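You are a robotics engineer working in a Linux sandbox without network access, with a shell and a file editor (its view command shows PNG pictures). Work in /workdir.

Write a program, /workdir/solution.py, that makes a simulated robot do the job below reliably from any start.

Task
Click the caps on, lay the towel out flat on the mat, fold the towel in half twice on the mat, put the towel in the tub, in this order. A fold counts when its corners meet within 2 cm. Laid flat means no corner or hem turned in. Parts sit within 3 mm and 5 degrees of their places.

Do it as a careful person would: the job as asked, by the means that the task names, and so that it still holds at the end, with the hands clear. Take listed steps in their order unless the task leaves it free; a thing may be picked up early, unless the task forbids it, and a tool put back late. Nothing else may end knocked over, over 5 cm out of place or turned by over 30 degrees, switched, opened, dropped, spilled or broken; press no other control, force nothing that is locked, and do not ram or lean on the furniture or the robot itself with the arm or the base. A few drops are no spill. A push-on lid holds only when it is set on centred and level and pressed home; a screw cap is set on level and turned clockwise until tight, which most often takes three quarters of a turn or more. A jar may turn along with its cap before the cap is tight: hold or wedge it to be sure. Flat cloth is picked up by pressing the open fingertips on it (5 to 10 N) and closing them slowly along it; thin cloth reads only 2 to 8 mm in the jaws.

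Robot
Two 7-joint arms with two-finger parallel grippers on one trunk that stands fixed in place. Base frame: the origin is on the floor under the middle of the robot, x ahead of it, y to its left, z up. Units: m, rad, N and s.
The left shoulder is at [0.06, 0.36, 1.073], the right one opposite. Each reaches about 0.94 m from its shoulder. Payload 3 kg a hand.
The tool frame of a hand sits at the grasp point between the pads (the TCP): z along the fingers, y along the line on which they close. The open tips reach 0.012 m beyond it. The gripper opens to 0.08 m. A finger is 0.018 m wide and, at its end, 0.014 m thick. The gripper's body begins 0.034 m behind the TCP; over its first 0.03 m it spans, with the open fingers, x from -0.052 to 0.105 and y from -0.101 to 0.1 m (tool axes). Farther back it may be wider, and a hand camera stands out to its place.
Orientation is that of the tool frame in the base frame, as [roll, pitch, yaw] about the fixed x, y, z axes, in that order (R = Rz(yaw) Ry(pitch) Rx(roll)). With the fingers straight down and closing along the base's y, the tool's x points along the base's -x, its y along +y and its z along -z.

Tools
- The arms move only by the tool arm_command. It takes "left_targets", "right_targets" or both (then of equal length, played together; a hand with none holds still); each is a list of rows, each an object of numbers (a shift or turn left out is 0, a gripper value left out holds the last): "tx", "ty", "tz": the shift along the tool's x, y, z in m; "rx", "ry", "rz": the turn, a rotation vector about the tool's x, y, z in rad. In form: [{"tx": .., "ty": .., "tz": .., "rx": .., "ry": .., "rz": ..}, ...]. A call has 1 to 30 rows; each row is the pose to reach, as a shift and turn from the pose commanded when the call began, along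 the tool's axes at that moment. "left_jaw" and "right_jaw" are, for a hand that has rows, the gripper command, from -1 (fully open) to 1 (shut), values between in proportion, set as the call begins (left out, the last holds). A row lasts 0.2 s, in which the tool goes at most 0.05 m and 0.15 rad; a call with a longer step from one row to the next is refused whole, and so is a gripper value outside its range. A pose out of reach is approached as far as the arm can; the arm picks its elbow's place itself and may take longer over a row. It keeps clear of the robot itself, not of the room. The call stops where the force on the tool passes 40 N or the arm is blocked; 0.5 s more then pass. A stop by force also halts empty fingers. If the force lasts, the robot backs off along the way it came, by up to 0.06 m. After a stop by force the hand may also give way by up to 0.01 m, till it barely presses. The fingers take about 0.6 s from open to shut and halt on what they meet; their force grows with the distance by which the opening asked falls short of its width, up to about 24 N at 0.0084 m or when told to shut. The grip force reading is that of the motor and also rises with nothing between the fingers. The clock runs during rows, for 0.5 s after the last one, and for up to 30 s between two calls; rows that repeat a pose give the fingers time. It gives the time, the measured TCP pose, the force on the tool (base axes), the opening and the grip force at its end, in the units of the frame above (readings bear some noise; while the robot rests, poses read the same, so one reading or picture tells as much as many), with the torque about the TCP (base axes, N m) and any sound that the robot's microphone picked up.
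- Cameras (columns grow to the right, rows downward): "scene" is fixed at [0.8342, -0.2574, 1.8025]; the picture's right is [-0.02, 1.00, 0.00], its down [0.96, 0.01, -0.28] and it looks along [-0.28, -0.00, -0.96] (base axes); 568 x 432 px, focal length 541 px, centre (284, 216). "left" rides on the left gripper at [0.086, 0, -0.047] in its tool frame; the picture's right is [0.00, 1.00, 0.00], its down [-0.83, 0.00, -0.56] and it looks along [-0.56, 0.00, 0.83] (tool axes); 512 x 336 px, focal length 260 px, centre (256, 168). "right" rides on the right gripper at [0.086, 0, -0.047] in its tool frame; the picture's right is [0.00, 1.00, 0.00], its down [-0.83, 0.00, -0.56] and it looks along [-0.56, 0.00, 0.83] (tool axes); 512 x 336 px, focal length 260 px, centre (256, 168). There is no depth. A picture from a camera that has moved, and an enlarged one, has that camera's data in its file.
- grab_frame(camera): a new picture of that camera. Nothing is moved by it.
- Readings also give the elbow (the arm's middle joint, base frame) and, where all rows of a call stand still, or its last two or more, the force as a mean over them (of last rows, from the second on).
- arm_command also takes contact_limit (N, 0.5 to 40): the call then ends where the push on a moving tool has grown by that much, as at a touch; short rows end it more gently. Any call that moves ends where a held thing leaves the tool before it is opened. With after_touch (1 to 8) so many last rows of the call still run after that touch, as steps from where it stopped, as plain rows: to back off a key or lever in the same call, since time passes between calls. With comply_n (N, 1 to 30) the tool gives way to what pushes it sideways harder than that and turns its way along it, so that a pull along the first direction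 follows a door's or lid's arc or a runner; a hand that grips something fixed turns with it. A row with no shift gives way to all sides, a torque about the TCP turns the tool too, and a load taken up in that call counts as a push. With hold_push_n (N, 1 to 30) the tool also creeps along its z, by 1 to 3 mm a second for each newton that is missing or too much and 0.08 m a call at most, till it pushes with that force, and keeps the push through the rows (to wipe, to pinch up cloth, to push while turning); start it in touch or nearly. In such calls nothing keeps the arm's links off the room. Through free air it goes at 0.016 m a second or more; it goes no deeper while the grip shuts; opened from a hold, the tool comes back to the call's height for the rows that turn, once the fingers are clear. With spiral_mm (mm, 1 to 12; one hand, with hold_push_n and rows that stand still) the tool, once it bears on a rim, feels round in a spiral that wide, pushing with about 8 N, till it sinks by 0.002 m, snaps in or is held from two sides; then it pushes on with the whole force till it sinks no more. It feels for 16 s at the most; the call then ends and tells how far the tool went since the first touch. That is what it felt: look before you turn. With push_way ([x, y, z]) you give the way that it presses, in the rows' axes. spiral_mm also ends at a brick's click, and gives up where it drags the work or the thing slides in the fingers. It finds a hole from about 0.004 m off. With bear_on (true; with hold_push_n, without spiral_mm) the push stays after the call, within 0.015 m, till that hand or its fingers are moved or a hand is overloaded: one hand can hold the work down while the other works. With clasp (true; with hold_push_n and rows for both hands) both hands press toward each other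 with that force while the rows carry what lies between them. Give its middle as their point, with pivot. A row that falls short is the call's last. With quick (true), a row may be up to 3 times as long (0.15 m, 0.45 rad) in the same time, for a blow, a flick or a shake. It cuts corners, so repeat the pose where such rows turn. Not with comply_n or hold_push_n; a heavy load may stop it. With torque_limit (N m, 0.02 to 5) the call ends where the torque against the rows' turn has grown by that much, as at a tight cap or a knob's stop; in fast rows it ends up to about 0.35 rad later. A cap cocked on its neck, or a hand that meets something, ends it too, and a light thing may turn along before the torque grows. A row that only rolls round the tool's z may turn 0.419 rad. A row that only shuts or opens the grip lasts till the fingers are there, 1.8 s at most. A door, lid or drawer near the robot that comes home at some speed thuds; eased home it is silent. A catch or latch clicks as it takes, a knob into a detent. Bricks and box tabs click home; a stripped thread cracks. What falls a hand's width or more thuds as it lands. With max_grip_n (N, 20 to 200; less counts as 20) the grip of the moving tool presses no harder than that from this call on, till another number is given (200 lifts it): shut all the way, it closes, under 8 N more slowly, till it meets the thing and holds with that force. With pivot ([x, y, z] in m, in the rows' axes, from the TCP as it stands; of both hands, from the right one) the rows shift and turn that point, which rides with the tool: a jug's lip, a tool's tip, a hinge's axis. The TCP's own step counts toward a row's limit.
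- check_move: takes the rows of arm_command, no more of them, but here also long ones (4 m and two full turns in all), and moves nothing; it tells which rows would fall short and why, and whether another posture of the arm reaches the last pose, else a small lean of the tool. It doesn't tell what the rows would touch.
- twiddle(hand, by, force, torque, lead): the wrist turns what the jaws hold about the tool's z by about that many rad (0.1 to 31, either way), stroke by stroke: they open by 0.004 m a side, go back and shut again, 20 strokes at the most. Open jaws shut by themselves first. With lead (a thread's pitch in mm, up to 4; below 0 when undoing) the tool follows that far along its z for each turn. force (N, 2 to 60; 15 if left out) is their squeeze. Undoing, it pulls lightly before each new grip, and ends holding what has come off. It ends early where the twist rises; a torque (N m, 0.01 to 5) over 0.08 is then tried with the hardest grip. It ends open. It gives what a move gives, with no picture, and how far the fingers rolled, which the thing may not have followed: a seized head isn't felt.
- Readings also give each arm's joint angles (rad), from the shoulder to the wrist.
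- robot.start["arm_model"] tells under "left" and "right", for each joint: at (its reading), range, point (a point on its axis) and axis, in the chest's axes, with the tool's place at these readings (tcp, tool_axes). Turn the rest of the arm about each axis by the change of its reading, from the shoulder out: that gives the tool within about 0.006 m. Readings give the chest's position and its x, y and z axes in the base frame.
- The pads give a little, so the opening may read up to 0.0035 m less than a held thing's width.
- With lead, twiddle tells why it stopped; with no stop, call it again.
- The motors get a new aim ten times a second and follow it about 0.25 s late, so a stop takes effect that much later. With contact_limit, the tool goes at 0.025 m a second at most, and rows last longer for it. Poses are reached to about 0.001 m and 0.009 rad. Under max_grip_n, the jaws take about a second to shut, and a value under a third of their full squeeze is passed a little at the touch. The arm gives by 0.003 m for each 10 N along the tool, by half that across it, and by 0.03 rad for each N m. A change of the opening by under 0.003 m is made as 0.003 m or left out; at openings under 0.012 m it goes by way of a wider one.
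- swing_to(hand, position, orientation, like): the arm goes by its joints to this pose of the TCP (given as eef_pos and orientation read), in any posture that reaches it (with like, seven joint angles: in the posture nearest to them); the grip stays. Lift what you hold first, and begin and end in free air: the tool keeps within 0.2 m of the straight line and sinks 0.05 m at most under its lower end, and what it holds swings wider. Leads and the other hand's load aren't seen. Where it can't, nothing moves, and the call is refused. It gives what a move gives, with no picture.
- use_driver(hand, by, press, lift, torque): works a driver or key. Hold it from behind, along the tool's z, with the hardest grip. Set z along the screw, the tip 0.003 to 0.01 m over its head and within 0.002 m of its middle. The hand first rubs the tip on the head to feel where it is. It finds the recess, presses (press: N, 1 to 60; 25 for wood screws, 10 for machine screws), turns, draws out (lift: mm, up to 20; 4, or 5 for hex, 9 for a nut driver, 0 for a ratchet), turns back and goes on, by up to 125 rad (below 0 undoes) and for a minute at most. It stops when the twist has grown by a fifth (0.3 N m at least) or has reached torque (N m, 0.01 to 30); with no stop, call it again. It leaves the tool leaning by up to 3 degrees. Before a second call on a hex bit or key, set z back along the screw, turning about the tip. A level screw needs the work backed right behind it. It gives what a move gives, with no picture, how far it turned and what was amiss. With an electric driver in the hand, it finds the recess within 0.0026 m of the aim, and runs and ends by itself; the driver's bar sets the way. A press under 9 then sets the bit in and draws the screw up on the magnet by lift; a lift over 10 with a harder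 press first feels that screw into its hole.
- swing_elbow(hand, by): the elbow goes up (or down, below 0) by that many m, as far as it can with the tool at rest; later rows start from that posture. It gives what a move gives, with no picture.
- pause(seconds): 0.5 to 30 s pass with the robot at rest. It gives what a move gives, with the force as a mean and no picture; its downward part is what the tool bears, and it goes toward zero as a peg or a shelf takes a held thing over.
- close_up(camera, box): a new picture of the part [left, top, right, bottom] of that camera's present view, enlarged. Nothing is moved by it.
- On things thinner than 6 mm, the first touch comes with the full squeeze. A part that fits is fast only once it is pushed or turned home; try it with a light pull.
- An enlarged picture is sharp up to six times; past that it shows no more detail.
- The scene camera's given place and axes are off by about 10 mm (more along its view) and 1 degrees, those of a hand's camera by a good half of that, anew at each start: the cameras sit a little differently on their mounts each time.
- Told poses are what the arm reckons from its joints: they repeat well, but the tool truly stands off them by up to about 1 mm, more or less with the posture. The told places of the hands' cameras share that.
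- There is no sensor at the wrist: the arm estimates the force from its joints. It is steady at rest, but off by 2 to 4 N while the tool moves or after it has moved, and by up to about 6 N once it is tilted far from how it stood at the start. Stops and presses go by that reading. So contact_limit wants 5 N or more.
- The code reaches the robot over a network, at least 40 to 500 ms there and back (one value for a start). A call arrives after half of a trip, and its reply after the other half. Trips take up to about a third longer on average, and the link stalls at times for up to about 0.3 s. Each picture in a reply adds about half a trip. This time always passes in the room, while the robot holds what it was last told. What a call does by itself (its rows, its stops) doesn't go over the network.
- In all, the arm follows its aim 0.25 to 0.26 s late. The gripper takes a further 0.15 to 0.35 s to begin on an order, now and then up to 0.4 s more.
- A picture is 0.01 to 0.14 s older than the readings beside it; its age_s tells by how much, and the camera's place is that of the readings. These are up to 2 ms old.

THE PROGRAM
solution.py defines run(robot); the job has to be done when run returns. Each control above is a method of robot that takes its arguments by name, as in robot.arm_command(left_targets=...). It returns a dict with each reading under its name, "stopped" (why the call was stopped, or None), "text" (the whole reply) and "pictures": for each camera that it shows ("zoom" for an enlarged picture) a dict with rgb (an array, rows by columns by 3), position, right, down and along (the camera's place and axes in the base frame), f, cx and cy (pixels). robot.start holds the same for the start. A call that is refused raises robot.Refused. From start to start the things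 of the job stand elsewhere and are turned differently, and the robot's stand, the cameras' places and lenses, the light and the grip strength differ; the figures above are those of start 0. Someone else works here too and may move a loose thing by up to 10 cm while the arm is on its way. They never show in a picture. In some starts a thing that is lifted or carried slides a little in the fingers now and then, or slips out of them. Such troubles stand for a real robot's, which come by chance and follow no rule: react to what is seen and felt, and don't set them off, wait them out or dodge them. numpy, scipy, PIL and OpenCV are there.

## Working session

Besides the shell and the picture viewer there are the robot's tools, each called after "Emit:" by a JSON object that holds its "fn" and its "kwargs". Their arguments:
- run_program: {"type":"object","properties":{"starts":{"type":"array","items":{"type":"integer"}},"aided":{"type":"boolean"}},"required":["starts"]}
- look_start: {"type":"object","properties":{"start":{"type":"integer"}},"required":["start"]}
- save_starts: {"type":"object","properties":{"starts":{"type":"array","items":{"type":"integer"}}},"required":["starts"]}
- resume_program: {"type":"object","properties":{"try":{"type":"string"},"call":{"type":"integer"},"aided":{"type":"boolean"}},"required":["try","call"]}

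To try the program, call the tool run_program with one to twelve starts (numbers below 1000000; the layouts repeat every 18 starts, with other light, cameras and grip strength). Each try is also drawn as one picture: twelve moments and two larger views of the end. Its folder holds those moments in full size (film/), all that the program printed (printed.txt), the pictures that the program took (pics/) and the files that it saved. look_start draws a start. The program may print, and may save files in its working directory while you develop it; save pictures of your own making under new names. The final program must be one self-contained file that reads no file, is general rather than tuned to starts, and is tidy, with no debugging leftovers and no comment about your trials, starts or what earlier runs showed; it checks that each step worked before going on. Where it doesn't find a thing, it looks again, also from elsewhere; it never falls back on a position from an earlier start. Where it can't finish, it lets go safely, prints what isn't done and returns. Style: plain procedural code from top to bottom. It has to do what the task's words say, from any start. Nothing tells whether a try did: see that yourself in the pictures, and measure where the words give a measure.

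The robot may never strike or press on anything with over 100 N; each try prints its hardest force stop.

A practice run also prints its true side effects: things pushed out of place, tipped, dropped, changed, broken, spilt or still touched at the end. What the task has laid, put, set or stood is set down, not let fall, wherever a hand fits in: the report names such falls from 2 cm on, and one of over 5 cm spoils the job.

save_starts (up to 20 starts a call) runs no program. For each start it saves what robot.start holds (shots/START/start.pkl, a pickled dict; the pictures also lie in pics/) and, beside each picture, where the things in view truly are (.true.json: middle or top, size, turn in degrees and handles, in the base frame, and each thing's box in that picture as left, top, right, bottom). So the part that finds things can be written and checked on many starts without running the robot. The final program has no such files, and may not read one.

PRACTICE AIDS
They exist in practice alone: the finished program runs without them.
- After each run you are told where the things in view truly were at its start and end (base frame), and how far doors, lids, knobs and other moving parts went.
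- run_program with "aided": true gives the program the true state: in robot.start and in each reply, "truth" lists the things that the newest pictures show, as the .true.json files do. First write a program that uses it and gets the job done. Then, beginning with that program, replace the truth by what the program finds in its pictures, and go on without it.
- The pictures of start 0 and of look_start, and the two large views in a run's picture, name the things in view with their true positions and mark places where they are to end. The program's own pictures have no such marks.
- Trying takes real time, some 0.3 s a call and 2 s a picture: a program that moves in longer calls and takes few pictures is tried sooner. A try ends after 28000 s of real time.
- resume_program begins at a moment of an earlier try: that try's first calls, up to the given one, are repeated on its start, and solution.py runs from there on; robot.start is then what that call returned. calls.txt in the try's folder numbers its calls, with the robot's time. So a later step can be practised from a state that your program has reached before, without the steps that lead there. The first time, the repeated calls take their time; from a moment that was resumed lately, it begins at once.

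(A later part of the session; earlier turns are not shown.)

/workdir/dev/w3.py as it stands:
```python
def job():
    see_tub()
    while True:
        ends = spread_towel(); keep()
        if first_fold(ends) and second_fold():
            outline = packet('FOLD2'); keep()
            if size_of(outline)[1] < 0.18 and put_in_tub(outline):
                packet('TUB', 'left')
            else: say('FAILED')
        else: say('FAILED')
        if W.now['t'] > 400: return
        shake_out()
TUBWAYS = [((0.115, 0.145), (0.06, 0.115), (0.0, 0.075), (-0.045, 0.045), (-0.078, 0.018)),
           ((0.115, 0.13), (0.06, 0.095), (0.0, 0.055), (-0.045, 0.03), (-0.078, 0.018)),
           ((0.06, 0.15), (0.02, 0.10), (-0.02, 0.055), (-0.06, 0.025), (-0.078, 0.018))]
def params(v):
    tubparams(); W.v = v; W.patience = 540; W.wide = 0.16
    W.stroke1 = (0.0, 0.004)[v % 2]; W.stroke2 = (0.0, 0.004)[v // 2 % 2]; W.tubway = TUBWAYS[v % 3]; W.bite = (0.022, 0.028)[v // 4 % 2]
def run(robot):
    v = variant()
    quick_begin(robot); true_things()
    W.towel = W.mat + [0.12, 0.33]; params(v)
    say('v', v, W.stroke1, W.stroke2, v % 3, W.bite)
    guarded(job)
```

```bash
cd /workdir; wc -l src/*.py dev/zm.py dev/w3.py dev/dev.py; cat dev/mk.sh; cat src/a_base.py
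```

```text
  520 src/a_base.py
  265 src/b_caps.py
  607 src/c_cloth.py
  261 src/d_fold.py
   27 dev/zm.py
   24 dev/w3.py
  107 dev/dev.py
 1811 total
#!/bin/bash
cd /workdir; rm -rf dev/lock*; cat src/[a-y]_*.py dev/dev.py "$@" > solution.py; python3 -m py_compile solution.py; date
"""Click the port caps on, lay the towel flat on the mat, fold it twice and put it in the tub.

A hand's pose is [x, y, z, yaw, lean_x, lean_y]: the TCP, the turn about the vertical (0: closing
along y, camera on the robot's side) and how far the fingers lean toward +x and +y (rad).
"""
import itertools
from types import SimpleNamespace

import cv2
import numpy as np
from scipy.optimize import least_squares
from scipy.spatial.transform import Rotation

TABLE = 0.74
MAT_TOP = 0.741
MAT_SIDE = 0.36
TIP = 0.012                     # the fingertips reach this far beyond the TCP
SIDES = ("left", "right")
OTHER = {"left": "right", "right": "left"}
INWARD = {"left": -1, "right": 1}
CHEST = np.array([0.0, 0.0, 1.073])
SHOULDER = {side: CHEST + [0.06, -0.36 * INWARD[side], 0.0] for side in SIDES}
FINGERS_DOWN = np.diag([-1.0, 1.0, -1.0])

# The bench around the mat's middle, as boxes (x from, x to, y from, y to, top).
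BENCH = np.array([
    [-2.0, 2.0, -1.0, -0.395, 3.0],         # wall
    [-0.35, 1.0, 0.555, 1.5, 0.88],         # side counter
    [-0.15, 0.6, 0.585, 1.5, 0.96],         # things on the counter
    [0.05, 0.6, 0.61, 1.5, 1.22],           # press
    [0.33, 0.7, -0.21, 0.21, 1.01],         # leaflet
    [0.22, 0.27, -0.165, -0.115, 0.815],    # filter bell
    [0.22, 0.29, -0.09, 0.06, 0.78],        # filter base
    [0.245, 0.265, -0.025, -0.005, 0.867],  # its stem
    [0.22, 0.25, 0.085, 0.115, 0.79],       # new screen
    [0.235, 0.265, 0.145, 0.175, 0.79],     # burnt screen
    [0.26, 0.30, 0.20, 0.24, 0.751],        # screen retainer
    [0.135, 0.225, -0.33, -0.21, 0.77],     # scrap tray
])

W = SimpleNamespace()           # the robot, its last readings and what has been found so far


class Unfinished(Exception):
    """A step could not be done."""


# ---------------------------------------------------------------- geometry

def unit(v):
    v = np.asarray(v, float)
    return v / max(np.linalg.norm(v), 1e-9)


def heading(v):
    return float(np.arctan2(v[1], v[0]))


def toward(angle):
    return np.array([np.cos(angle), np.sin(angle)])


def left_of(v):
    return np.array([-v[1], v[0]])


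def wrap(angle, period=2 * np.pi):
    return (angle + period / 2) % period - period / 2


def pose_at(xy, z, yaw=0.0, lean=(0.0, 0.0)):
    return np.array([xy[0], xy[1], z, yaw, lean[0], lean[1]], float)


def raised(pose, by):
    return pose + [0, 0, by, 0, 0, 0]


def axes_of(pose):
    """The tool's axes at a pose, or at each of several."""
    pose = np.asarray(pose)
    lean = Rotation.from_rotvec(pose[..., [5, 4, 3]] * [1, -1, 0])
    return (lean * Rotation.from_rotvec(pose[..., 3:4] * [0, 0, 1])).as_matrix() @ FINGERS_DOWN


# ---------------------------------------------------------------- room for the arms

def arm_frames(side, joints):
    """For rows of joint angles: a point on each joint's axis, the axes, the TCP and the tool's axes."""
    model = W.robot.start["arm_model"][side]
    turn, shift = np.tile(np.eye(3), (len(joints), 1, 1)), np.tile(CHEST, (len(joints), 1))
    points, axes = [], []
    for angle, point, axis in zip((joints - model["at"]).T, model["point"], model["axis"]):
        points.append(turn @ point + shift)
        axes.append(turn @ axis)
        cross = np.cross(np.eye(3), axis)
        angle = angle[:, None, None]
        turn = turn @ (np.eye(3) + np.sin(angle) * cross + (1 - np.cos(angle)) * (cross @ cross))
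        shift = points[-1] - turn @ point
    return (np.stack(points, 1), np.stack(axes, 1), turn @ model["tcp"] + shift,
            turn @ np.transpose(model["tool_axes"]))


def posture(side, poses, tuck=0.0):
    """Joint angles for poses, with the elbow up and `tuck` m inward, and how far each falls short."""
    poses = np.atleast_2d(poses)
    wanted, limits = axes_of(poses), np.array(W.robot.start["arm_model"][side]["range"])
    out = poses[:, :2] - 0.207 * wanted[:, :2, 2] - SHOULDER[side][:2]
    bearing = np.arctan2(out[:, 1], out[:, 0])
    inward = INWARD[side] * np.c_[-np.sin(bearing), np.cos(bearing), 0 * bearing]
    joints = np.tile([8 * tuck, 0.4, -8 * tuck, 2.0, 0.0, 0.8, 0.0], (len(poses), 1))
    joints[:, 0] += INWARD[side] * bearing
    joints[:, 6] += INWARD[side] * (bearing - poses[:, 3])
    easy = np.diag([0, 0, 0.002, 0, 0.004, 0, 0])
    for _ in range(16):
        points, axes, tcp, tool = arm_frames(side, joints)
        miss = np.c_[poses[:, :3] - tcp, 0.15 * np.cross(tool, wanted, axis=1).sum(2)]
        elbow = np.cross(axes, points[:, 3:4] - points) @ inward[..., None] * (np.arange(7) < 3)[:, None]
        slopes = np.concatenate([np.cross(axes, tcp[:, None] - points), 0.3 * axes, 0.06 * elbow,
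                                 np.broadcast_to(easy, (len(poses), 7, 7))], 2)
        errors = np.c_[miss, 0.06 * (tuck - ((points[:, 3] - SHOULDER[side]) * inward).sum(1)), -joints @ easy]
        change = np.linalg.solve(slopes @ slopes.transpose(0, 2, 1) + 2e-5 * np.eye(7), slopes @ errors[..., None])[..., 0]
        joints = joints + change / np.maximum(1, abs(change).max(1, keepdims=True) / 0.4)
        joints = np.clip(joints, limits[:, 0] + [0.1, 0.1, 0.1, 0.55, 0.1, 0.1, 0.1], limits[:, 1] - 0.06)
    return joints, np.linalg.norm(miss, axis=1)


def followed(side, joints, start, end):
    """The postures that the arm passes on a straight way, and how far it falls short at the end."""
    limits = np.array(W.robot.start["arm_model"][side]["range"])
    steps = 2 + int(np.linalg.norm(end[:3] - start[:3]) / 0.02 + np.linalg.norm(end[3:] - start[3:]) / 0.1)
    poses, path = np.linspace(start, end, steps), []
    for position, wanted in zip(poses[:, :3], axes_of(poses)):
        for _ in range(3):
            points, axes, tcp, tool = (part[0] for part in arm_frames(side, joints[None]))
            miss = np.r_[position - tcp, 0.5 * np.cross(tool, wanted, axis=0).sum(1)]
            free = (joints > limits[:, 0]) & (joints < limits[:, 1])
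            slopes = np.c_[np.cross(axes, tcp - points), axes] * np.where(free, 1, 0.1)[:, None]
            change = slopes @ np.linalg.solve(slopes.T @ slopes + 1e-4 * np.eye(6), miss)
            joints = np.clip(joints + change * np.where(free, 1, 0.1), limits[:, 0], limits[:, 1])
        path.append(joints)
    return np.array(path), float(np.linalg.norm(miss * [1, 1, 1, 0.2, 0.2, 0.2]))


def hand_balls(gap):
    """Balls (x, y, z, radius) in tool axes that cover the hand; the last six are the fingers."""
    balls = [(x, y, z, 0.008) for x in (-0.018, 0.018) for y in np.linspace(-0.093, 0.093, 11)
             for z in (-0.042, -0.09)]
    balls += [(-0.044, y, z, 0.008) for y in (-0.01, 0.01) for z in (-0.046, -0.07)]
    balls += [(0.09, 0, -0.054, 0.02), (0.055, 0, -0.068, 0.012), (0, 0, -0.13, 0.048)]
    balls += [(0, way * (gap / 2 + out), z, 0.009) for way in (-1, 1)
              for out, z in ((0.006, 0.002), (0.008, -0.012), (0.016, -0.027))]
    return np.array(balls)


def arm_balls(side, joints, gap):
    """For rows of joint angles, the centres and radii of balls that cover the links and the hand."""
    points, axes, tcp, tool = arm_frames(side, joints)
    elbow, wrist, forearm, along = points[:, 3], points[:, 5], INWARD[side] * axes[:, 4], tool[..., 2]
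    across = -INWARD[side] * np.cross(along, tcp - wrist) / 0.088
    links = [(tcp - 0.207 * along, 0.05), (tcp - 0.257 * along, 0.048), (wrist, 0.06),
             (wrist + 0.075 * across, 0.055), (wrist - 0.12 * forearm + 0.07 * across, 0.04),
             (wrist - 0.24 * forearm, 0.065), (elbow + 0.065 * axes[:, 3], 0.065),
             (elbow - 0.065 * axes[:, 3], 0.065)]
    hand = hand_balls(gap)
    centres = np.concatenate([np.stack([centre for centre, _ in links], 1),
                              tcp[:, None] + hand[:, :3] @ tool.transpose(0, 2, 1)], 1)
    return centres, np.r_[[radius + 0.01 for _, radius in links], hand[:, 3]]


def box_gap(centres, radii, boxes):
    """For each set of balls, the least distance to boxes that stand up from the floor."""
    p = centres[..., None, :]
    d = np.stack([np.maximum(boxes[:, 0] - p[..., 0], p[..., 0] - boxes[:, 1]),
                  np.maximum(boxes[:, 2] - p[..., 1], p[..., 1] - boxes[:, 3]),
                  p[..., 2] - boxes[:, 4]], -1)
    outside = np.linalg.norm(np.maximum(d, 0), axis=-1) + np.minimum(d.max(-1), 0)
    return (outside - radii[:, None]).min((-1, -2))


def clearance(side, joints, gap=0.0, things=None):
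    """For rows of joint angles, the arm's least distance from the bench and the things on it."""
    centres, radii = arm_balls(side, joints, gap)
    gaps = [box_gap(centres - [*W.mat, 0], radii, BENCH), (centres[..., 2] - radii)[:, :-6].min(1) - TABLE + 0.004]
    for middle, yaw, boxes in W.things.values() if things is None else things:
        turn = Rotation.from_rotvec([0, 0, yaw]).as_matrix()
        gaps.append(box_gap((centres - [*middle, 0]) @ turn, radii, boxes))
    return np.min(gaps, 0)


def room(side, poses, gap=0.0, things=None, tuck=0.0):
    """The clearance at each pose; below zero also where the pose is out of reach."""
    joints, miss = posture(side, poses, tuck)
    return np.where(miss < 0.001, clearance(side, joints, gap, things), -0.01 - miss)


def room_between(joints):
    """The least distance between the two arms, for rows of joint angles ({side: rows})."""
    (a, a_radii), (b, b_radii) = (arm_balls(side, np.atleast_2d(joints[side]), 0.05) for side in SIDES)
    return (np.linalg.norm(a[:, :, None] - b[:, None], axis=-1) - a_radii[:, None] - b_radii).min((1, 2))


def way_room(ways, starts):
    """The least room that the arms have on their ways ({side: poses}) from postures ({side: joints})."""
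    paths, space = {side: joints_of(side) for side in SIDES}, 0.012
    for side, way in ways.items():
        path = [starts[side][None]]
        for start, end in zip(way, way[1:]):
            leg, miss = followed(side, path[-1][-1], start, end)
            path.append(leg[np.linspace(0, len(leg) - 1, 7, dtype=int)[1:]])
            space = min(space, 0.012 - 3 * max(miss - 0.002, 0))
        paths[side] = np.vstack(path)
        space = min(space, clearance(side, paths[side], 0.03).min())
    return min(space, room_between(paths).min())


def within_reach(side, pose):
    """The pose, leaned away from the shoulder or toward it as far as is needed to reach it."""
    distance = np.linalg.norm(pose[:3] - SHOULDER[side])
    if 0.37 < distance < 0.55:
        return pose
    out = unit(pose[:2] - SHOULDER[side][:2]) * (1.2 if distance > 0.5 else -0.5)
    leaned = pose + np.outer(np.linspace(0, 1, 25), [0, 0, 0, 0, *out])
    return leaned[np.maximum(posture(side, leaned)[1], 0.0008).argmin()]


# ---------------------------------------------------------------- motion

def call(control, **arguments):
    reply = getattr(W.robot, control)(**arguments)
    W.now.update(reply)
    W.snaps += "snap" in reply.get("heard", "")
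    return reply


def measured(side):
    axes = Rotation.from_euler("xyz", W.now[side + "_orientation"]).as_matrix()
    return np.array(W.now[side + "_eef_pos"]), axes


def joints_of(side):
    return np.array(W.now[side + "_joint angles"])


def pose_of(side):
    position, axes = measured(side)
    lean = unit(axes[:2, 2]) * np.arccos(np.clip(-axes[2, 2], -1, 1))
    upright = axes_of(pose_at((0, 0), 0, 0, lean)) @ FINGERS_DOWN
    yaw = heading(-(upright.T @ axes)[:, 0])
    guess = heading(position - SHOULDER[side]) - INWARD[side] * joints_of(side)[6]
    return np.array([*position, guess + wrap(yaw - guess), *lean])


def opening(side):
    return W.now[side + "_finger_gap"]


def jaw_value(gap):
    return float(np.clip(1 - gap / 0.04, -1, 1))


def row_to(origin, pose):
    position, axes = origin
    shift = axes.T @ (pose[:3] - position)
    turn = Rotation.from_matrix(axes.T @ axes_of(pose)).as_rotvec()
    return dict(zip(("tx", "ty", "tz", "rx", "ry", "rz"), map(float, (*shift, *turn))))


def move(ways, step=0.045, gaps=None, rest=0, **options):
    """Take hands through their poses together ({side: poses}); returns why it stopped, if it did."""
    ways = {side: np.vstack([pose_of(side), poses]) for side, poses in ways.items()}
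    legs = np.diff(np.stack(list(ways.values())), axis=1)
    cost = np.maximum(np.linalg.norm(legs[..., :3], axis=-1) / step,
                      np.linalg.norm(legs[..., 3:], axis=-1) / 0.13).max(0) + 1e-6
    knots = np.r_[0, np.cumsum(cost)]
    times = np.linspace(0, knots[-1], int(np.ceil(knots[-1])) + 1)[1:]
    times = np.r_[times, [knots[-1]] * rest]
    paths = {side: np.stack([np.interp(times, knots, column) for column in way.T], 1)
             for side, way in ways.items()}
    origins = {side: measured(side) for side in ways}
    options.update({side + "_jaw": jaw_value(gap) for side, gap in (gaps or {}).items()})
    for first in range(0, len(times), 30):
        part = {side: path[first:first + 30] for side, path in paths.items()}
        rows = {side + "_targets": [row_to(origins[side], pose) for pose in part[side]] for side in ways}
        stopped = call("arm_command", **rows, **options)["stopped"]
        if stopped:
            return stopped
        origins = {side: (part[side][-1, :3], axes_of(part[side][-1])) for side in ways}
    return None


def stand(sides, rows=1, gap=None, **options):
    """Keep hands where they are for some rows, with a new opening if one is given."""
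    for side in sides:
        options[side + "_targets"] = [{"tz": 0.0}] * rows
        if gap is not None:
            options[side + "_jaw"] = jaw_value(gap)
    return call("arm_command", **options)


def swing(side, pose, joints):
    """Take a hand to a pose by its joints, so that the arm ends in a known posture; if need be, a little further out first."""
    for out in (0.0, 0.04, 0.08):
        aim = within_reach(side, pose + pose_at((out, 0.0), 0.0)) if out else pose
        angles = Rotation.from_matrix(axes_of(aim)).as_euler("xyz")
        try:
            call("swing_to", hand=side, position=aim[:3].tolist(), orientation=angles.tolist(), like=joints.tolist())
        except W.robot.Refused as e:
            say('REFUSED', out, e)
            continue
        if not out:
            return
        break
    move({side: pose})


def travel(side, goal, gap=None, height=0.90, tuck=0.0, above=0.0):
    """Take a hand to a pose, or to a point `above` it, by a way that is clear of the room and the other arm."""
    here, hover, ways = pose_of(side), raised(goal, above), []
    arrived = followed(side, posture(side, goal, tuck)[0][0], goal, hover)[0][-1]
    for lift, inset in ((0, 0), (0, 0.05), (0.03, 0.05), (0.03, 0.1), (0.08, 0.1), (0.15, 0.15)):
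        ends, legs, short = [], [], 0.0
        for pose, joints in ((here, joints_of(side)), (hover, arrived)):
            end = pose.copy()
            if end[2] < height + lift + 0.03 * bool(inset):
                end[:3] = *(end[:2] + inset * unit(W.mat + [-0.05, 0] - end[:2])), max(end[2], height + lift)
                end = within_reach(side, end)
            leg, miss = followed(side, joints, pose, end)
            ends, legs, short = ends + [end], legs + [leg], max(short, miss - 0.002)
        path = np.vstack([legs[0][1:], np.linspace(legs[0][-1], legs[1][-1], 16), legs[1][:0:-1]])
        crossing = slice(len(legs[0]), len(legs[0]) + 14)
        space = min(clearance(side, path[crossing], 0.06).min(), clearance(side, path).min() + 0.012, 0.012,
                    room_between({side: path, OTHER[side]: joints_of(OTHER[side])}).min() + 0.02) - 3 * short
        ways.append((space, ends, legs[1][-1]))
        if space == 0.012:
            break
    space, ends, joints = max(ways, key=lambda way: way[0])
    if space < 0.008: say('tight way', space)
    if np.linalg.norm(ends[0] - here) > 0.005:
        move({side: ends[0]})
    swing(side, ends[1], joints)
    if gap is not None or np.linalg.norm(ends[1] - hover) > 0.001:
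        move({side: hover}, gaps=None if gap is None else {side: gap})


def parking(side):
    """A pose from which the arm hides nothing on the mat and leaves the other arm its room."""
    if side == "left":
        return pose_at((0.38, W.mat[1] + 0.56), 1.08, -np.pi / 2)
    return pose_at((0.44, min(W.mat[1] - 0.22, -0.37)), 1.02)


def holds_cloth(side):
    return 0.0011 < opening(side) < 0.022


def park(*sides):
    """Take hands out of the way, unless they hold the towel."""
    for side in sides:
        if not holds_cloth(side) and np.linalg.norm(pose_of(side)[:3] - parking(side)[:3]) > 0.01:
            travel(side, parking(side))


# ---------------------------------------------------------------- cameras

def colour_cast(rgb):
    """The tint that a camera gives to the grey things which fill most of its view."""
    pixels = cv2.blur(rgb.astype(np.float32), (5, 5))[::4, ::4].reshape(-1, 3)
    pixels = pixels[(pixels.min(1) > 50) & (pixels.max(1) < 245)]
    tints, cast = pixels / pixels.mean(1, keepdims=True), np.ones(3, np.float32)
    for spread in (0.16, 0.08, 0.04):
        grey = abs(tints - cast).max(1) < spread
        if grey.sum() > 100:
            cast = np.median(tints[grey], 0)
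    return cast


def corrected(picture, camera, error=None):
    """A picture with its camera's true place, from the error of the mount (turn, shift)."""
    error = W.error[camera] if error is None else error
    axes = np.stack([picture["right"], picture["down"], picture["along"]], 1)
    return SimpleNamespace(rgb=picture["rgb"], told=picture, camera=camera, f=picture["f"],
                           centre=np.array([picture["cx"], picture["cy"]]) - 0.5,
                           eye=picture["position"] + axes @ error[3:],
                           axes=axes @ cv2.Rodrigues(np.array(error[:3], float))[0])


def look(camera):
    return corrected(call("grab_frame", camera=camera)["pictures"][camera], camera)


def expected_view(side, position, axes):
    """The camera of a hand whose tool is at this position, with these axes."""
    start = W.robot.start
    view = corrected(start["pictures"][side], side)
    turn = axes @ Rotation.from_euler("xyz", start[side + "_orientation"]).as_matrix().T
    view.eye, view.axes = position + turn @ (view.eye - start[side + "_eef_pos"]), turn @ view.axes
    return view


def close_look(camera, points, margin):
    """An enlarged picture of the part of a hand camera's view that holds the points."""
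    view = expected_view(camera, *measured(camera))
    pixels, size = project(view, points), np.array(view.rgb.shape[1::-1])
    low = np.clip(pixels.min(0) - margin, 0, size - 40)
    high = np.clip(pixels.max(0) + margin, low + 40, size)
    reply = call("close_up", camera=camera, box=[int(v) for v in (*low, *high)])
    return corrected(reply["pictures"]["zoom"], camera)


def project(view, points):
    local = (np.asarray(points, float) - view.eye) @ view.axes
    return view.centre + view.f * local[..., :2] / np.maximum(local[..., 2:], 1e-3)


def on_plane(view, pixels, z):
    flat = (np.asarray(pixels, float) - view.centre) / view.f
    rays = np.concatenate([flat, np.ones_like(flat[..., :1])], -1) @ view.axes.T
    return view.eye[:2] + rays[..., :2] * (z - view.eye[2]) / np.minimum(rays[..., 2:], -1e-3)


def from_above(view, image, corner, size, z, cell):
    """An image of the view laid onto the plane at z: rows run along x, columns along y."""
    x, y = np.meshgrid(*(corner[i] + np.arange(0, size[i], cell) for i in (0, 1)), indexing="ij")
    pixels = project(view, np.stack([x, y, np.full_like(x, z)], -1)).astype(np.float32)
    return cv2.remap(image, pixels[..., 0], pixels[..., 1], cv2.INTER_LINEAR)


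def channels(view):
    smooth = cv2.GaussianBlur(view.rgb.astype(np.float32), (0, 0), 0.7) / W.cast[view.camera]
    return smooth[..., 0], smooth[..., 1], smooth[..., 2]


def contours_of(mask, least=0):
    found = cv2.findContours(mask.astype(np.uint8), cv2.RETR_EXTERNAL, cv2.CHAIN_APPROX_NONE)[0]
    return sorted((c[:, 0] for c in found if cv2.contourArea(c) > least), key=cv2.contourArea, reverse=True)


def looking(side, target, yaw, distance, slant):
    """The pose from which the hand's camera sees a point, looking `slant` off the vertical."""
    pose = pose_at(target, 0, yaw, (slant - 0.597) * toward(yaw))
    sight = np.r_[np.sin(slant) * toward(yaw), -np.cos(slant)]
    pose[:3] = np.r_[target[:2], TABLE] - distance * sight - axes_of(pose) @ [0.086, 0, -0.047]
    return within_reach(side, pose)


# ---------------------------------------------------------------- the mat, and the cameras' true places

def greenness(view):
    r, g, b = channels(view)
    return np.where(g > 0.93 * b, (g - r) / (g + r + 10), 0).astype(np.float32)


def rough_mat(views):
    """The middle of the square that holds the most green, or None."""
    corner, cell = np.array([0.1, -1.0]), 0.004
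    green = np.max([from_above(view, greenness(view), corner, (1.0, 1.6), MAT_TOP, cell) > 0.16
                    for view in views], 0)
    cover = cv2.blur(green.astype(np.float32), (int(MAT_SIDE / cell),) * 2, borderType=cv2.BORDER_CONSTANT)
    if cover.max() < 0.4:
        return None
    return corner + cell * np.argwhere(cover > cover.max() - 0.01).mean(0)


def mat_edge(view):
    """Pixels on the outline of the mat."""
    r, g, _ = channels(view)
    excess = (g - r) * cv2.dilate(np.uint8(greenness(view) > 0.16), np.ones((5, 5)))
    plateau = cv2.dilate(cv2.blur(excess, (3, 3)), np.ones((9, 9)))
    outline = contours_of(cv2.resize(excess - 0.5 * plateau, None, fx=2, fy=2) > 0)[0][::6] / 2 - 0.25
    inside = (outline > 2).all(1) & (outline < np.array(view.rgb.shape[1::-1]) - 3).all(1)
    return outline[inside]


def fit_cameras(views):
    """Fit the mat's place, the hand cameras' mounts and the blur of edges to the mat's outline."""
    edges = [(SIDES.index(view.camera), view.told, mat_edge(view)) for view in views]

    def misfit(x):
        parts = [x[2:3] / 0.002, x[3:15] / np.tile([0.02] * 3 + [0.01] * 3, 2) * 0.3]
        for index, told, pixels in edges:
            view = corrected(told, SIDES[index], x[3 + 6 * index:9 + 6 * index])
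            points = on_plane(view, pixels, MAT_TOP)
            local = (points - x[:2]) @ np.array([toward(x[2]), left_of(toward(x[2]))]).T
            distance = np.hypot(np.linalg.norm(points - view.eye[:2], axis=1), view.eye[2] - MAT_TOP)
            parts.append((abs(local).max(1) - MAT_SIDE / 2) * view.f / distance + 100 * x[15])
        return np.concatenate(parts)

    x = np.r_[W.mat, 0, W.error["left"], W.error["right"], 0.005]
    for scale in (10, 3, 1, 0.5):
        x = least_squares(misfit, x, loss="cauchy", f_scale=scale, x_scale=0.01, max_nfev=25).x
    W.mat, W.error["left"], W.error["right"] = x[:2], x[3:9], x[9:15]
    return np.mean(abs(misfit(x)) < 1)


def find_mat():
    views = [corrected(W.robot.start["pictures"][name], name) for name in W.error]
    W.mat = rough_mat(views)
    if W.mat is None:
        move({side: pose_at((0.42, SHOULDER[side][1] * 0.9), 1.12) for side in SIDES})
        W.mat = rough_mat([look(name) for name in W.error])
    if W.mat is None:
        raise Unfinished("the mat was not found")
    sights = {"left": [((-0.05, 0.06), -1.5, 0.40), ((-0.08, 0.08), -0.8, 0.36), ((-0.13, 0.14), 0.3, 0.2)],
              "right": [((-0.05, -0.03), 0.0, 0.42), ((-0.10, 0.02), 1.2, 0.30), ((-0.12, -0.13), -1.2, 0.2)]}
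    views = []
    for side in SIDES:
        park(OTHER[side])
        for offset, yaw, distance in sights[side]:
            travel(side, looking(side, W.mat + offset, yaw, distance, 0.5))
            views.append(look(side))
    if fit_cameras(views) < 0.5:
        raise Unfinished("the mat's outline does not fit the pictures")


def begin(robot):
    W.robot, W.now, W.things, W.twist, W.snaps = robot, dict(robot.start), {}, {}, 0
    W.leading = 0
    W.error = {name: np.zeros(6) for name in ("scene", *SIDES)}
    W.cast = {name: colour_cast(robot.start["pictures"][name]["rgb"]) for name in W.error}
```

```bash
cd /workdir; cat src/d_fold.py
```

```text
# ---------------------------------------------------------------- folding

LEAN = 0.34                     # hands that work close together lean toward each other by this much
DRAG = 0.175                    # how far the hands go to draw the doubled towel out on the mat


def see_folded():
    """The outline of the folded towel, seen from straight above."""
    park("left")
    poses = np.array([looking("right", W.towel - [0.03, 0.0], yaw, 0.32, 0.05) for yaw in (np.pi, 0.0)])
    travel("right", poses[np.argmax(room("right", poses, 0.08) > 0.02)], 0.08)
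    outline, whole = towel_in([towel_view("right")])
    return outline if whole else see_towel()


def size_of(outline):
    """The short and the long side of the smallest oblong round an outline, and the part of it that is filled."""
    short, long = sorted(cv2.minAreaRect(np.float32(outline))[1])
    return short, long, area_of(outline) / (short * long)


def draw_back(height):
    """Lift both hands straight up, and then further up and apart."""
    here = {side: pose_of(side) for side in SIDES}
    move({side: [raised(pose, height), pose + pose_at(0.05 * unit(pose[:2] - here[OTHER[side]][:2]), height + 0.04)]
          for side, pose in here.items()}, step=0.02)


def lay_crease(ways, onward, layers, strokes):
    """Hang the pinched towel (at the fourth pose), lay it down, tip the crease over and smooth the upper half toward it."""
    if not (carry({side: way[1:4] for side, way in ways.items()}, step=0.025, rest=2) and not meet('hung')
            and carry({side: way[4:] for side, way in ways.items()}, step=0.02)):
        return False
    meet('laid')
    set_jaws(SIDES, 0.03, max_grip_n=200)
    ends = {side: way[-1] for side, way in ways.items()}
    move({side: end + [pose_at(0.035 * onward, 0.0), pose_at(0.035 * onward, 0.02), pose_at(-0.03 * onward, 0.02)]
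          for side, end in ends.items()}, step=0.015)
    meet('tipped')
    presses = {side: end + pose_at(-0.03 * onward, 0.0015 * (layers - 1) - 0.008) for side, end in ends.items() if strokes[side]}
    if presses:
        bear_down(presses, 0.001)
        move({side: press + pose_at(strokes[side] * onward, -0.001) for side, press in presses.items()}, step=0.004)
    draw_back(0.04)
    return True


def first_fold_ways(grips, last):
    """From grips on both side hems up till the halves hang together (at the fourth pose), and down away from the robot."""
    left, right = (grips[side].pose[:2] for side in SIDES)
    middle, half, angle = (left + right) / 2, np.linalg.norm(left - right) / 2, wrap(heading(left - right) - np.pi / 2)
    first = last - [DRAG, 0.0]
    steps = [(middle, TOUCH + 0.06, 0), (middle, TOUCH + 0.13, 0), (first, TOUCH + 0.165, 1)]
    steps += [(xy, z, 1) for xy, z, _ in laying(first, last, 0.145)]
    return {side: [grip.pose] + [holding_pose(side, xy - INWARD[side] * half * toward(np.pi / 2 + angle * (1 - part)),
                                              z + grip.pose[2] - TOUCH, grip.pose[3] - part * angle, (1 - part) * grip.pose[4:])
                                 for xy, z, part in steps]
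            for side, grip in grips.items()}


def strip_x():
    """Where both hands have room to work on the middle of the doubled towel."""
    return max(W.mat[0] - 0.08, 0.46)


def strip_places():
    """Places where the hands can end the first fold with the towel clear of the manifold and within the left hand's reach."""
    middle, yaw, boxes = W.things["manifold"]
    turn = Rotation.from_rotvec([0, 0, yaw]).as_matrix()
    for spare, x, y in itertools.product((0.004, -0.02), strip_x() + np.array([0.06, 0.08, 0.1]),
                                         np.clip(W.mat[1] + [0.0, 0.016, 0.028], -0.33, W.mat[1] + 0.028)):
        edge = np.linspace([x - DRAG, y - 0.146, TABLE], [x + 0.02, y - 0.146, TABLE], 20) - [*middle, 0]
        if box_gap(edge @ turn, np.zeros(20), boxes) > spare:
            yield np.array([x, y])


def centre_on_hem(side, grip):
    """Shift a grip along its closing line to the towel's middle, as the camera of the hand above it sees that."""
    view, along, reach = look(side), left_of(toward(grip.pose[3])), np.arange(-0.17, 0.17, 0.0005)
    pixels = project(view, np.c_[grip.pose[:2] + np.outer(reach, along), np.full(len(reach), MAT_TOP + 0.001)])
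    cloth = reach[cv2.remap(np.float32(red(view)), np.float32(pixels[None]), None, cv2.INTER_LINEAR)[0] > 0.5]
    say('chord', side[0], len(cloth) and ((cloth[-1] - cloth[0]) * 1000, (cloth[-1] + cloth[0]) * 500 * np.sign(along[0])))
    if len(cloth) and 0.28 < cloth[-1] - cloth[0] < 0.305:
        grip.pose[:2] += ((cloth[0] + cloth[-1]) / 2 - 0.001 * np.sign(along[0])) * along
    true_offset(side, grip)


def first_fold(ends):
    """Lift the towel by the middle of its side hems and lay it down doubled; tells whether the hands did so."""
    options = {side: hem_grips(side, (near + far) / 2 + 0.02 * INWARD[side] * left_of(along), along)
               for side, (near, far) in ends.items() for along in [unit(far - near)]}
    plan = plan_hands(options, strip_places(), first_fold_ways)
    say('fold plan', [len(o) for o in options.values()], plan and ([g.pose[3:] for g in plan[0].values()], plan[1]['right'], plan[2] - W.mat))
    if plan is None:
        return False
    grips, tucks, last = plan
    go_above(grips, tucks, 0.12)
    for side, grip in grips.items():
        centre_on_hem(side, grip)
    if not pinch_ridges(grips):
        let_go(*SIDES)
        return False
    W.towel = last - [0.06, 0.0]
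    strokes = {side: 0.018 if opening(side) > 0.008 else W.stroke1 for side in SIDES}
    return lay_crease(first_fold_ways(grips, last), toward(0.0), 2, strokes)


def abreast(steps):
    """Ways of the hands, leaning toward each other, for steps of middle, height, span and the left one's bearing."""
    return {side: np.array([within_reach(side, pose_at(xy, z + 0.002, in_yaw_range(side, xy, heading(inward)), LEAN * inward))
                            for middle, z, span, angle in steps
                            for inward in [INWARD[side] * toward(angle)] for xy in [middle - inward * span / 2]])
            for side in SIDES}


def roomiest(choices):
    """The first of several pairs of ways on which the arms have room, or else the roomiest, and the elbows' tucks for it."""
    tried = []
    for ways in choices:
        for tucks in ((-0.06, -0.06), (-0.1, 0.0), (0.0, 0.0), (0.0, -0.1)):
            tucks = dict(zip(SIDES, tucks))
            tried.append((way_room(ways, {side: posture(side, ways[side][0], tucks[side])[0][0] for side in SIDES}), ways, tucks))
            if tried[-1][0] > 0.002:
                say('room', len(tried), tried[-1][0])
                return ways, tucks
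    say('NO ROOM', max(t[0] for t in tried))
    return max(tried, key=lambda choice: choice[0])[1:]


def second_fold_ways(near, far):
    """Ways from grips on the middle of the strip's hems and of its crease up (to the fourth pose), and down to the left."""
    span, angle = np.linalg.norm(near - far), heading(far - near) + np.pi
    for x, ys in itertools.product(strip_x() + np.array([0.0, -0.03, 0.03]), ((-0.115, 0.06), (-0.095, 0.07), (-0.075, 0.078))):
        first, last = (np.array([x, W.mat[1] + y]) for y in ys)
        steps = [((near + far) / 2, TOUCH + z, span, angle) for z in (0.0, 0.06, 0.13)] + [(first, TOUCH + 0.165, span, np.pi)]
        yield abreast(steps + [(xy, z, span, np.pi) for xy, z, _ in laying(first, last, 0.145)])


def hems_in(view, xy, ahead):
    """Where the lower hem lies, along a line through a point, and how far it sticks out from under the upper one."""
    along, found = np.arange(-0.025, 0.04, 0.00025), []
    for aside in np.linspace(-0.028, 0.028, 9):
        pixels = project(view, np.c_[xy + aside * left_of(ahead) + np.outer(along, ahead), np.full(len(along), MAT_TOP + 0.002)])
        is_red, light = (cv2.remap(np.float32(image), np.float32(pixels[None]), None, cv2.INTER_LINEAR)[0]
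                         for image in (red(view), channels(view)[1]))
        first = np.argmax(np.convolve(is_red, np.ones(8) / 8)[7:] > 0.9)
        dark = light[first:] < 0.7 * np.median(light[first:])
        bands = np.flatnonzero(dark[1:] & ~dark[:-1])
        found.append((along[first], 0.00025 * min([band for band in bands if band > 12], default=0)))
    lower, bare = np.median(found, 0)
    return xy + lower * ahead, bare


def bare_lower_hem(hem, ahead, overhang):
    """Push the middle of the upper hem back till the fingertips can bear on the lower one; returns where to pinch."""
    pose = within_reach("left", pose_at(hem, TOUCH + 0.002, heading(ahead), LEAN * ahead))
    park("right")
    travel("left", pose, 0.056, 0.85, -0.06, 0.035)
    for attempt in range(4):
        view = close_look("left", [[*(hem + (x, y)), MAT_TOP] for x in (-0.04, 0.04) for y in (-0.04, 0.04)], 2)
        lower, bare = hems_in(view, hem, ahead); hem_dump(view); say('hems', (lower - hem) @ ahead, bare, overhang); meet('hems')
        if bare > 0.0075 or attempt == 3:
            return lower + max(0.008, bare - 0.003) * ahead
        press = pose + pose_at(lower - hem + (bare + 0.035) * ahead, 0.0)
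        push = pose_at((0.0115 - bare + (0.0 if bare or attempt else overhang)) * ahead, 0.0)
        move({"left": raised(press, 0.02)})
        bear_down({"left": press}, 0.0005)
        move({"left": pose_of("left") + push}, step=0.004)
        move({"left": [raised(press + push, 0.02), raised(pose, 0.035)]}, step=0.03)


def second_fold():
    """Pinch both layers of the strip across its middle and lay it down doubled again; tells whether the hands did so."""
    outline = see_folded()
    short, long, filled = size_of(outline)
    snap('strip', W.view, outline); say('STRIP', short, long, filled); meet('FOLD1'); dump('strip', outline)
    if not (0.135 < short < W.wide and 0.275 < long < 0.315 and filled > 0.9):
        return False
    ends = named(frame_of(outline))
    middle, ahead = np.mean([*ends.values()], (0, 1)), -left_of(unit(ends["left"].mean(0) - ends["right"].mean(0)))
    across = (outline - middle)[abs((outline - middle) @ left_of(ahead)) < 0.04] @ ahead
    hem, crease = np.median(across[across < 0]), np.median(across[across > 0])
    near = bare_lower_hem(middle + hem * ahead, ahead, np.clip(2 * (crease - hem - 0.145), 0.0, 0.012))
    ways, tucks = roomiest(second_fold_ways(near, middle + (crease - 0.005) * ahead))
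    grips = {side: SimpleNamespace(pose=way[0], gap=0.056) for side, way in ways.items()}
    go_above(grips, tucks)
    true_offset2(grips)
    if not pinch_ridges(grips):
        let_go(*SIDES)
        return False
    W.towel = (ways["left"][-1, :2] + ways["right"][-1, :2]) / 2 - [0.0, 0.06]
    return lay_crease(ways, toward(np.pi / 2), 4, dict.fromkeys(SIDES, W.stroke2))


# ---------------------------------------------------------------- into the tub

def tub_ways(poses, angle):
    """Ways on which hands ({side: pose}) lift the near edge, draw the towel over the tub's far rim and lay it in."""
    tub, yaw, _ = W.things["tub"]
    edge = poses["left"][:2] - W.dgrip[0] * toward(angle) - 0.07 * left_of(toward(angle))
    steps = [(edge + by * toward(angle), up, 0.0) for by, up in ((0.0, 0.0), (0.015, 0.05), (0.06, 0.13), (0.09, 0.2))]
    steps += [(tub + x * toward(yaw), up, yaw - angle) for x, up in ((W.tubway[0][0], 0.2), *W.tubway)]
    return {side: np.array([within_reach(side, pose_at(xy + spin @ (pose[:2] - edge), pose[2] + up, pose[3] + turn, spin @ pose[4:]))
                            for xy, up, turn in steps for spin in [np.array([toward(turn), left_of(toward(turn))]).T]])
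            for side, pose in poses.items()}


def packet_poses(left, right, leans):
    """Poses for pinching across the four corners and on the crease at the other end of the near edge."""
    along = unit(left - right)
    inward = unit(along - left_of(along))
    places = {"left": (left - W.dgrip[0] * left_of(along) - (0.005 + W.shrink) * along, -along, 0.003), "right": (right + W.bite * inward, inward, 0.0)}
    return {side: pose_at(xy, TOUCH + rise + 0.005 * lean, in_yaw_range(side, xy, heading(way)), lean * way)
            for (side, (xy, way, rise)), lean in zip(places.items(), leans)}


def put_in_tub(outline):
    """Take the folded towel by both ends of its near edge and lay it into the tub; tells whether the hands did so."""
    ends = named(frame_of(outline))
    left, right = ends["left"][0], ends["right"][0]
    along, angle = unit(left - right), heading(left - right) - np.pi / 2
    see_tub()
    ways, tucks = roomiest(tub_ways(packet_poses(left, right, leans), angle) for leans in W.leans)
    corner = SimpleNamespace(xy=right, inward=toward(angle + np.pi / 4))
    grips = {"left": SimpleNamespace(pose=ways["left"][0], gap=W.dgrip[1]),
             "right": SimpleNamespace(pose=ways["right"][0], gap=0.08, across=True, corner=corner)}
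    if not pinch("right", grips["right"], tucks["right"]):
        return False
    meet('A'); peek('A', 'right', right + 0.03, 0.06)
    travel("left", grips["left"].pose, grips["left"].gap, 0.86, tucks["left"], 0.05)
    outline, _ = towel_in([towel_view("left")]); snap('D', W.view, outline, [grips["left"].pose[:2]])
    if outline is not None:
        offsets = outline - grips["left"].pose[:2]
        shift = np.max(offsets[abs(offsets @ left_of(along)) < 0.015] @ along, initial=-0.02) - 0.005
        grips["left"].pose[:2] += shift * along; say('shift', shift)
    if not pinch_ridges({"left": grips["left"]}):
        let_go(*SIDES)
        return False
    meet('D')
    ways = tub_ways({side: grip.pose for side, grip in grips.items()}, angle)
    if not carry({side: way[1:5] for side, way in ways.items()}, step=0.025, rest=2):
        return False
    meet('over'); shot('over')
    W.towel = W.things["tub"][0]
    if not carry({side: way[5:] for side, way in ways.items()}, step=0.015):
        return False
    meet('in'); shot('in')
    set_jaws(SIDES, 0.028, max_grip_n=200)
    draw_back(0.07)
    return True


def see_in_tub():
    """The outline of the towel in the tub, seen from straight above, or None."""
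    park("right")
    poses = np.array([looking("left", W.things["tub"][0], yaw, 0.34, 0.0) for yaw in (-np.pi, -np.pi / 2, 0.0)])
    travel("left", poses[np.argmax(room("left", poses, 0.08) > 0.02)], 0.08)
    view = look("left"); W.view = view
    return towel_in([bench_map(view, red(view), TABLE + 0.007)])[0]
```

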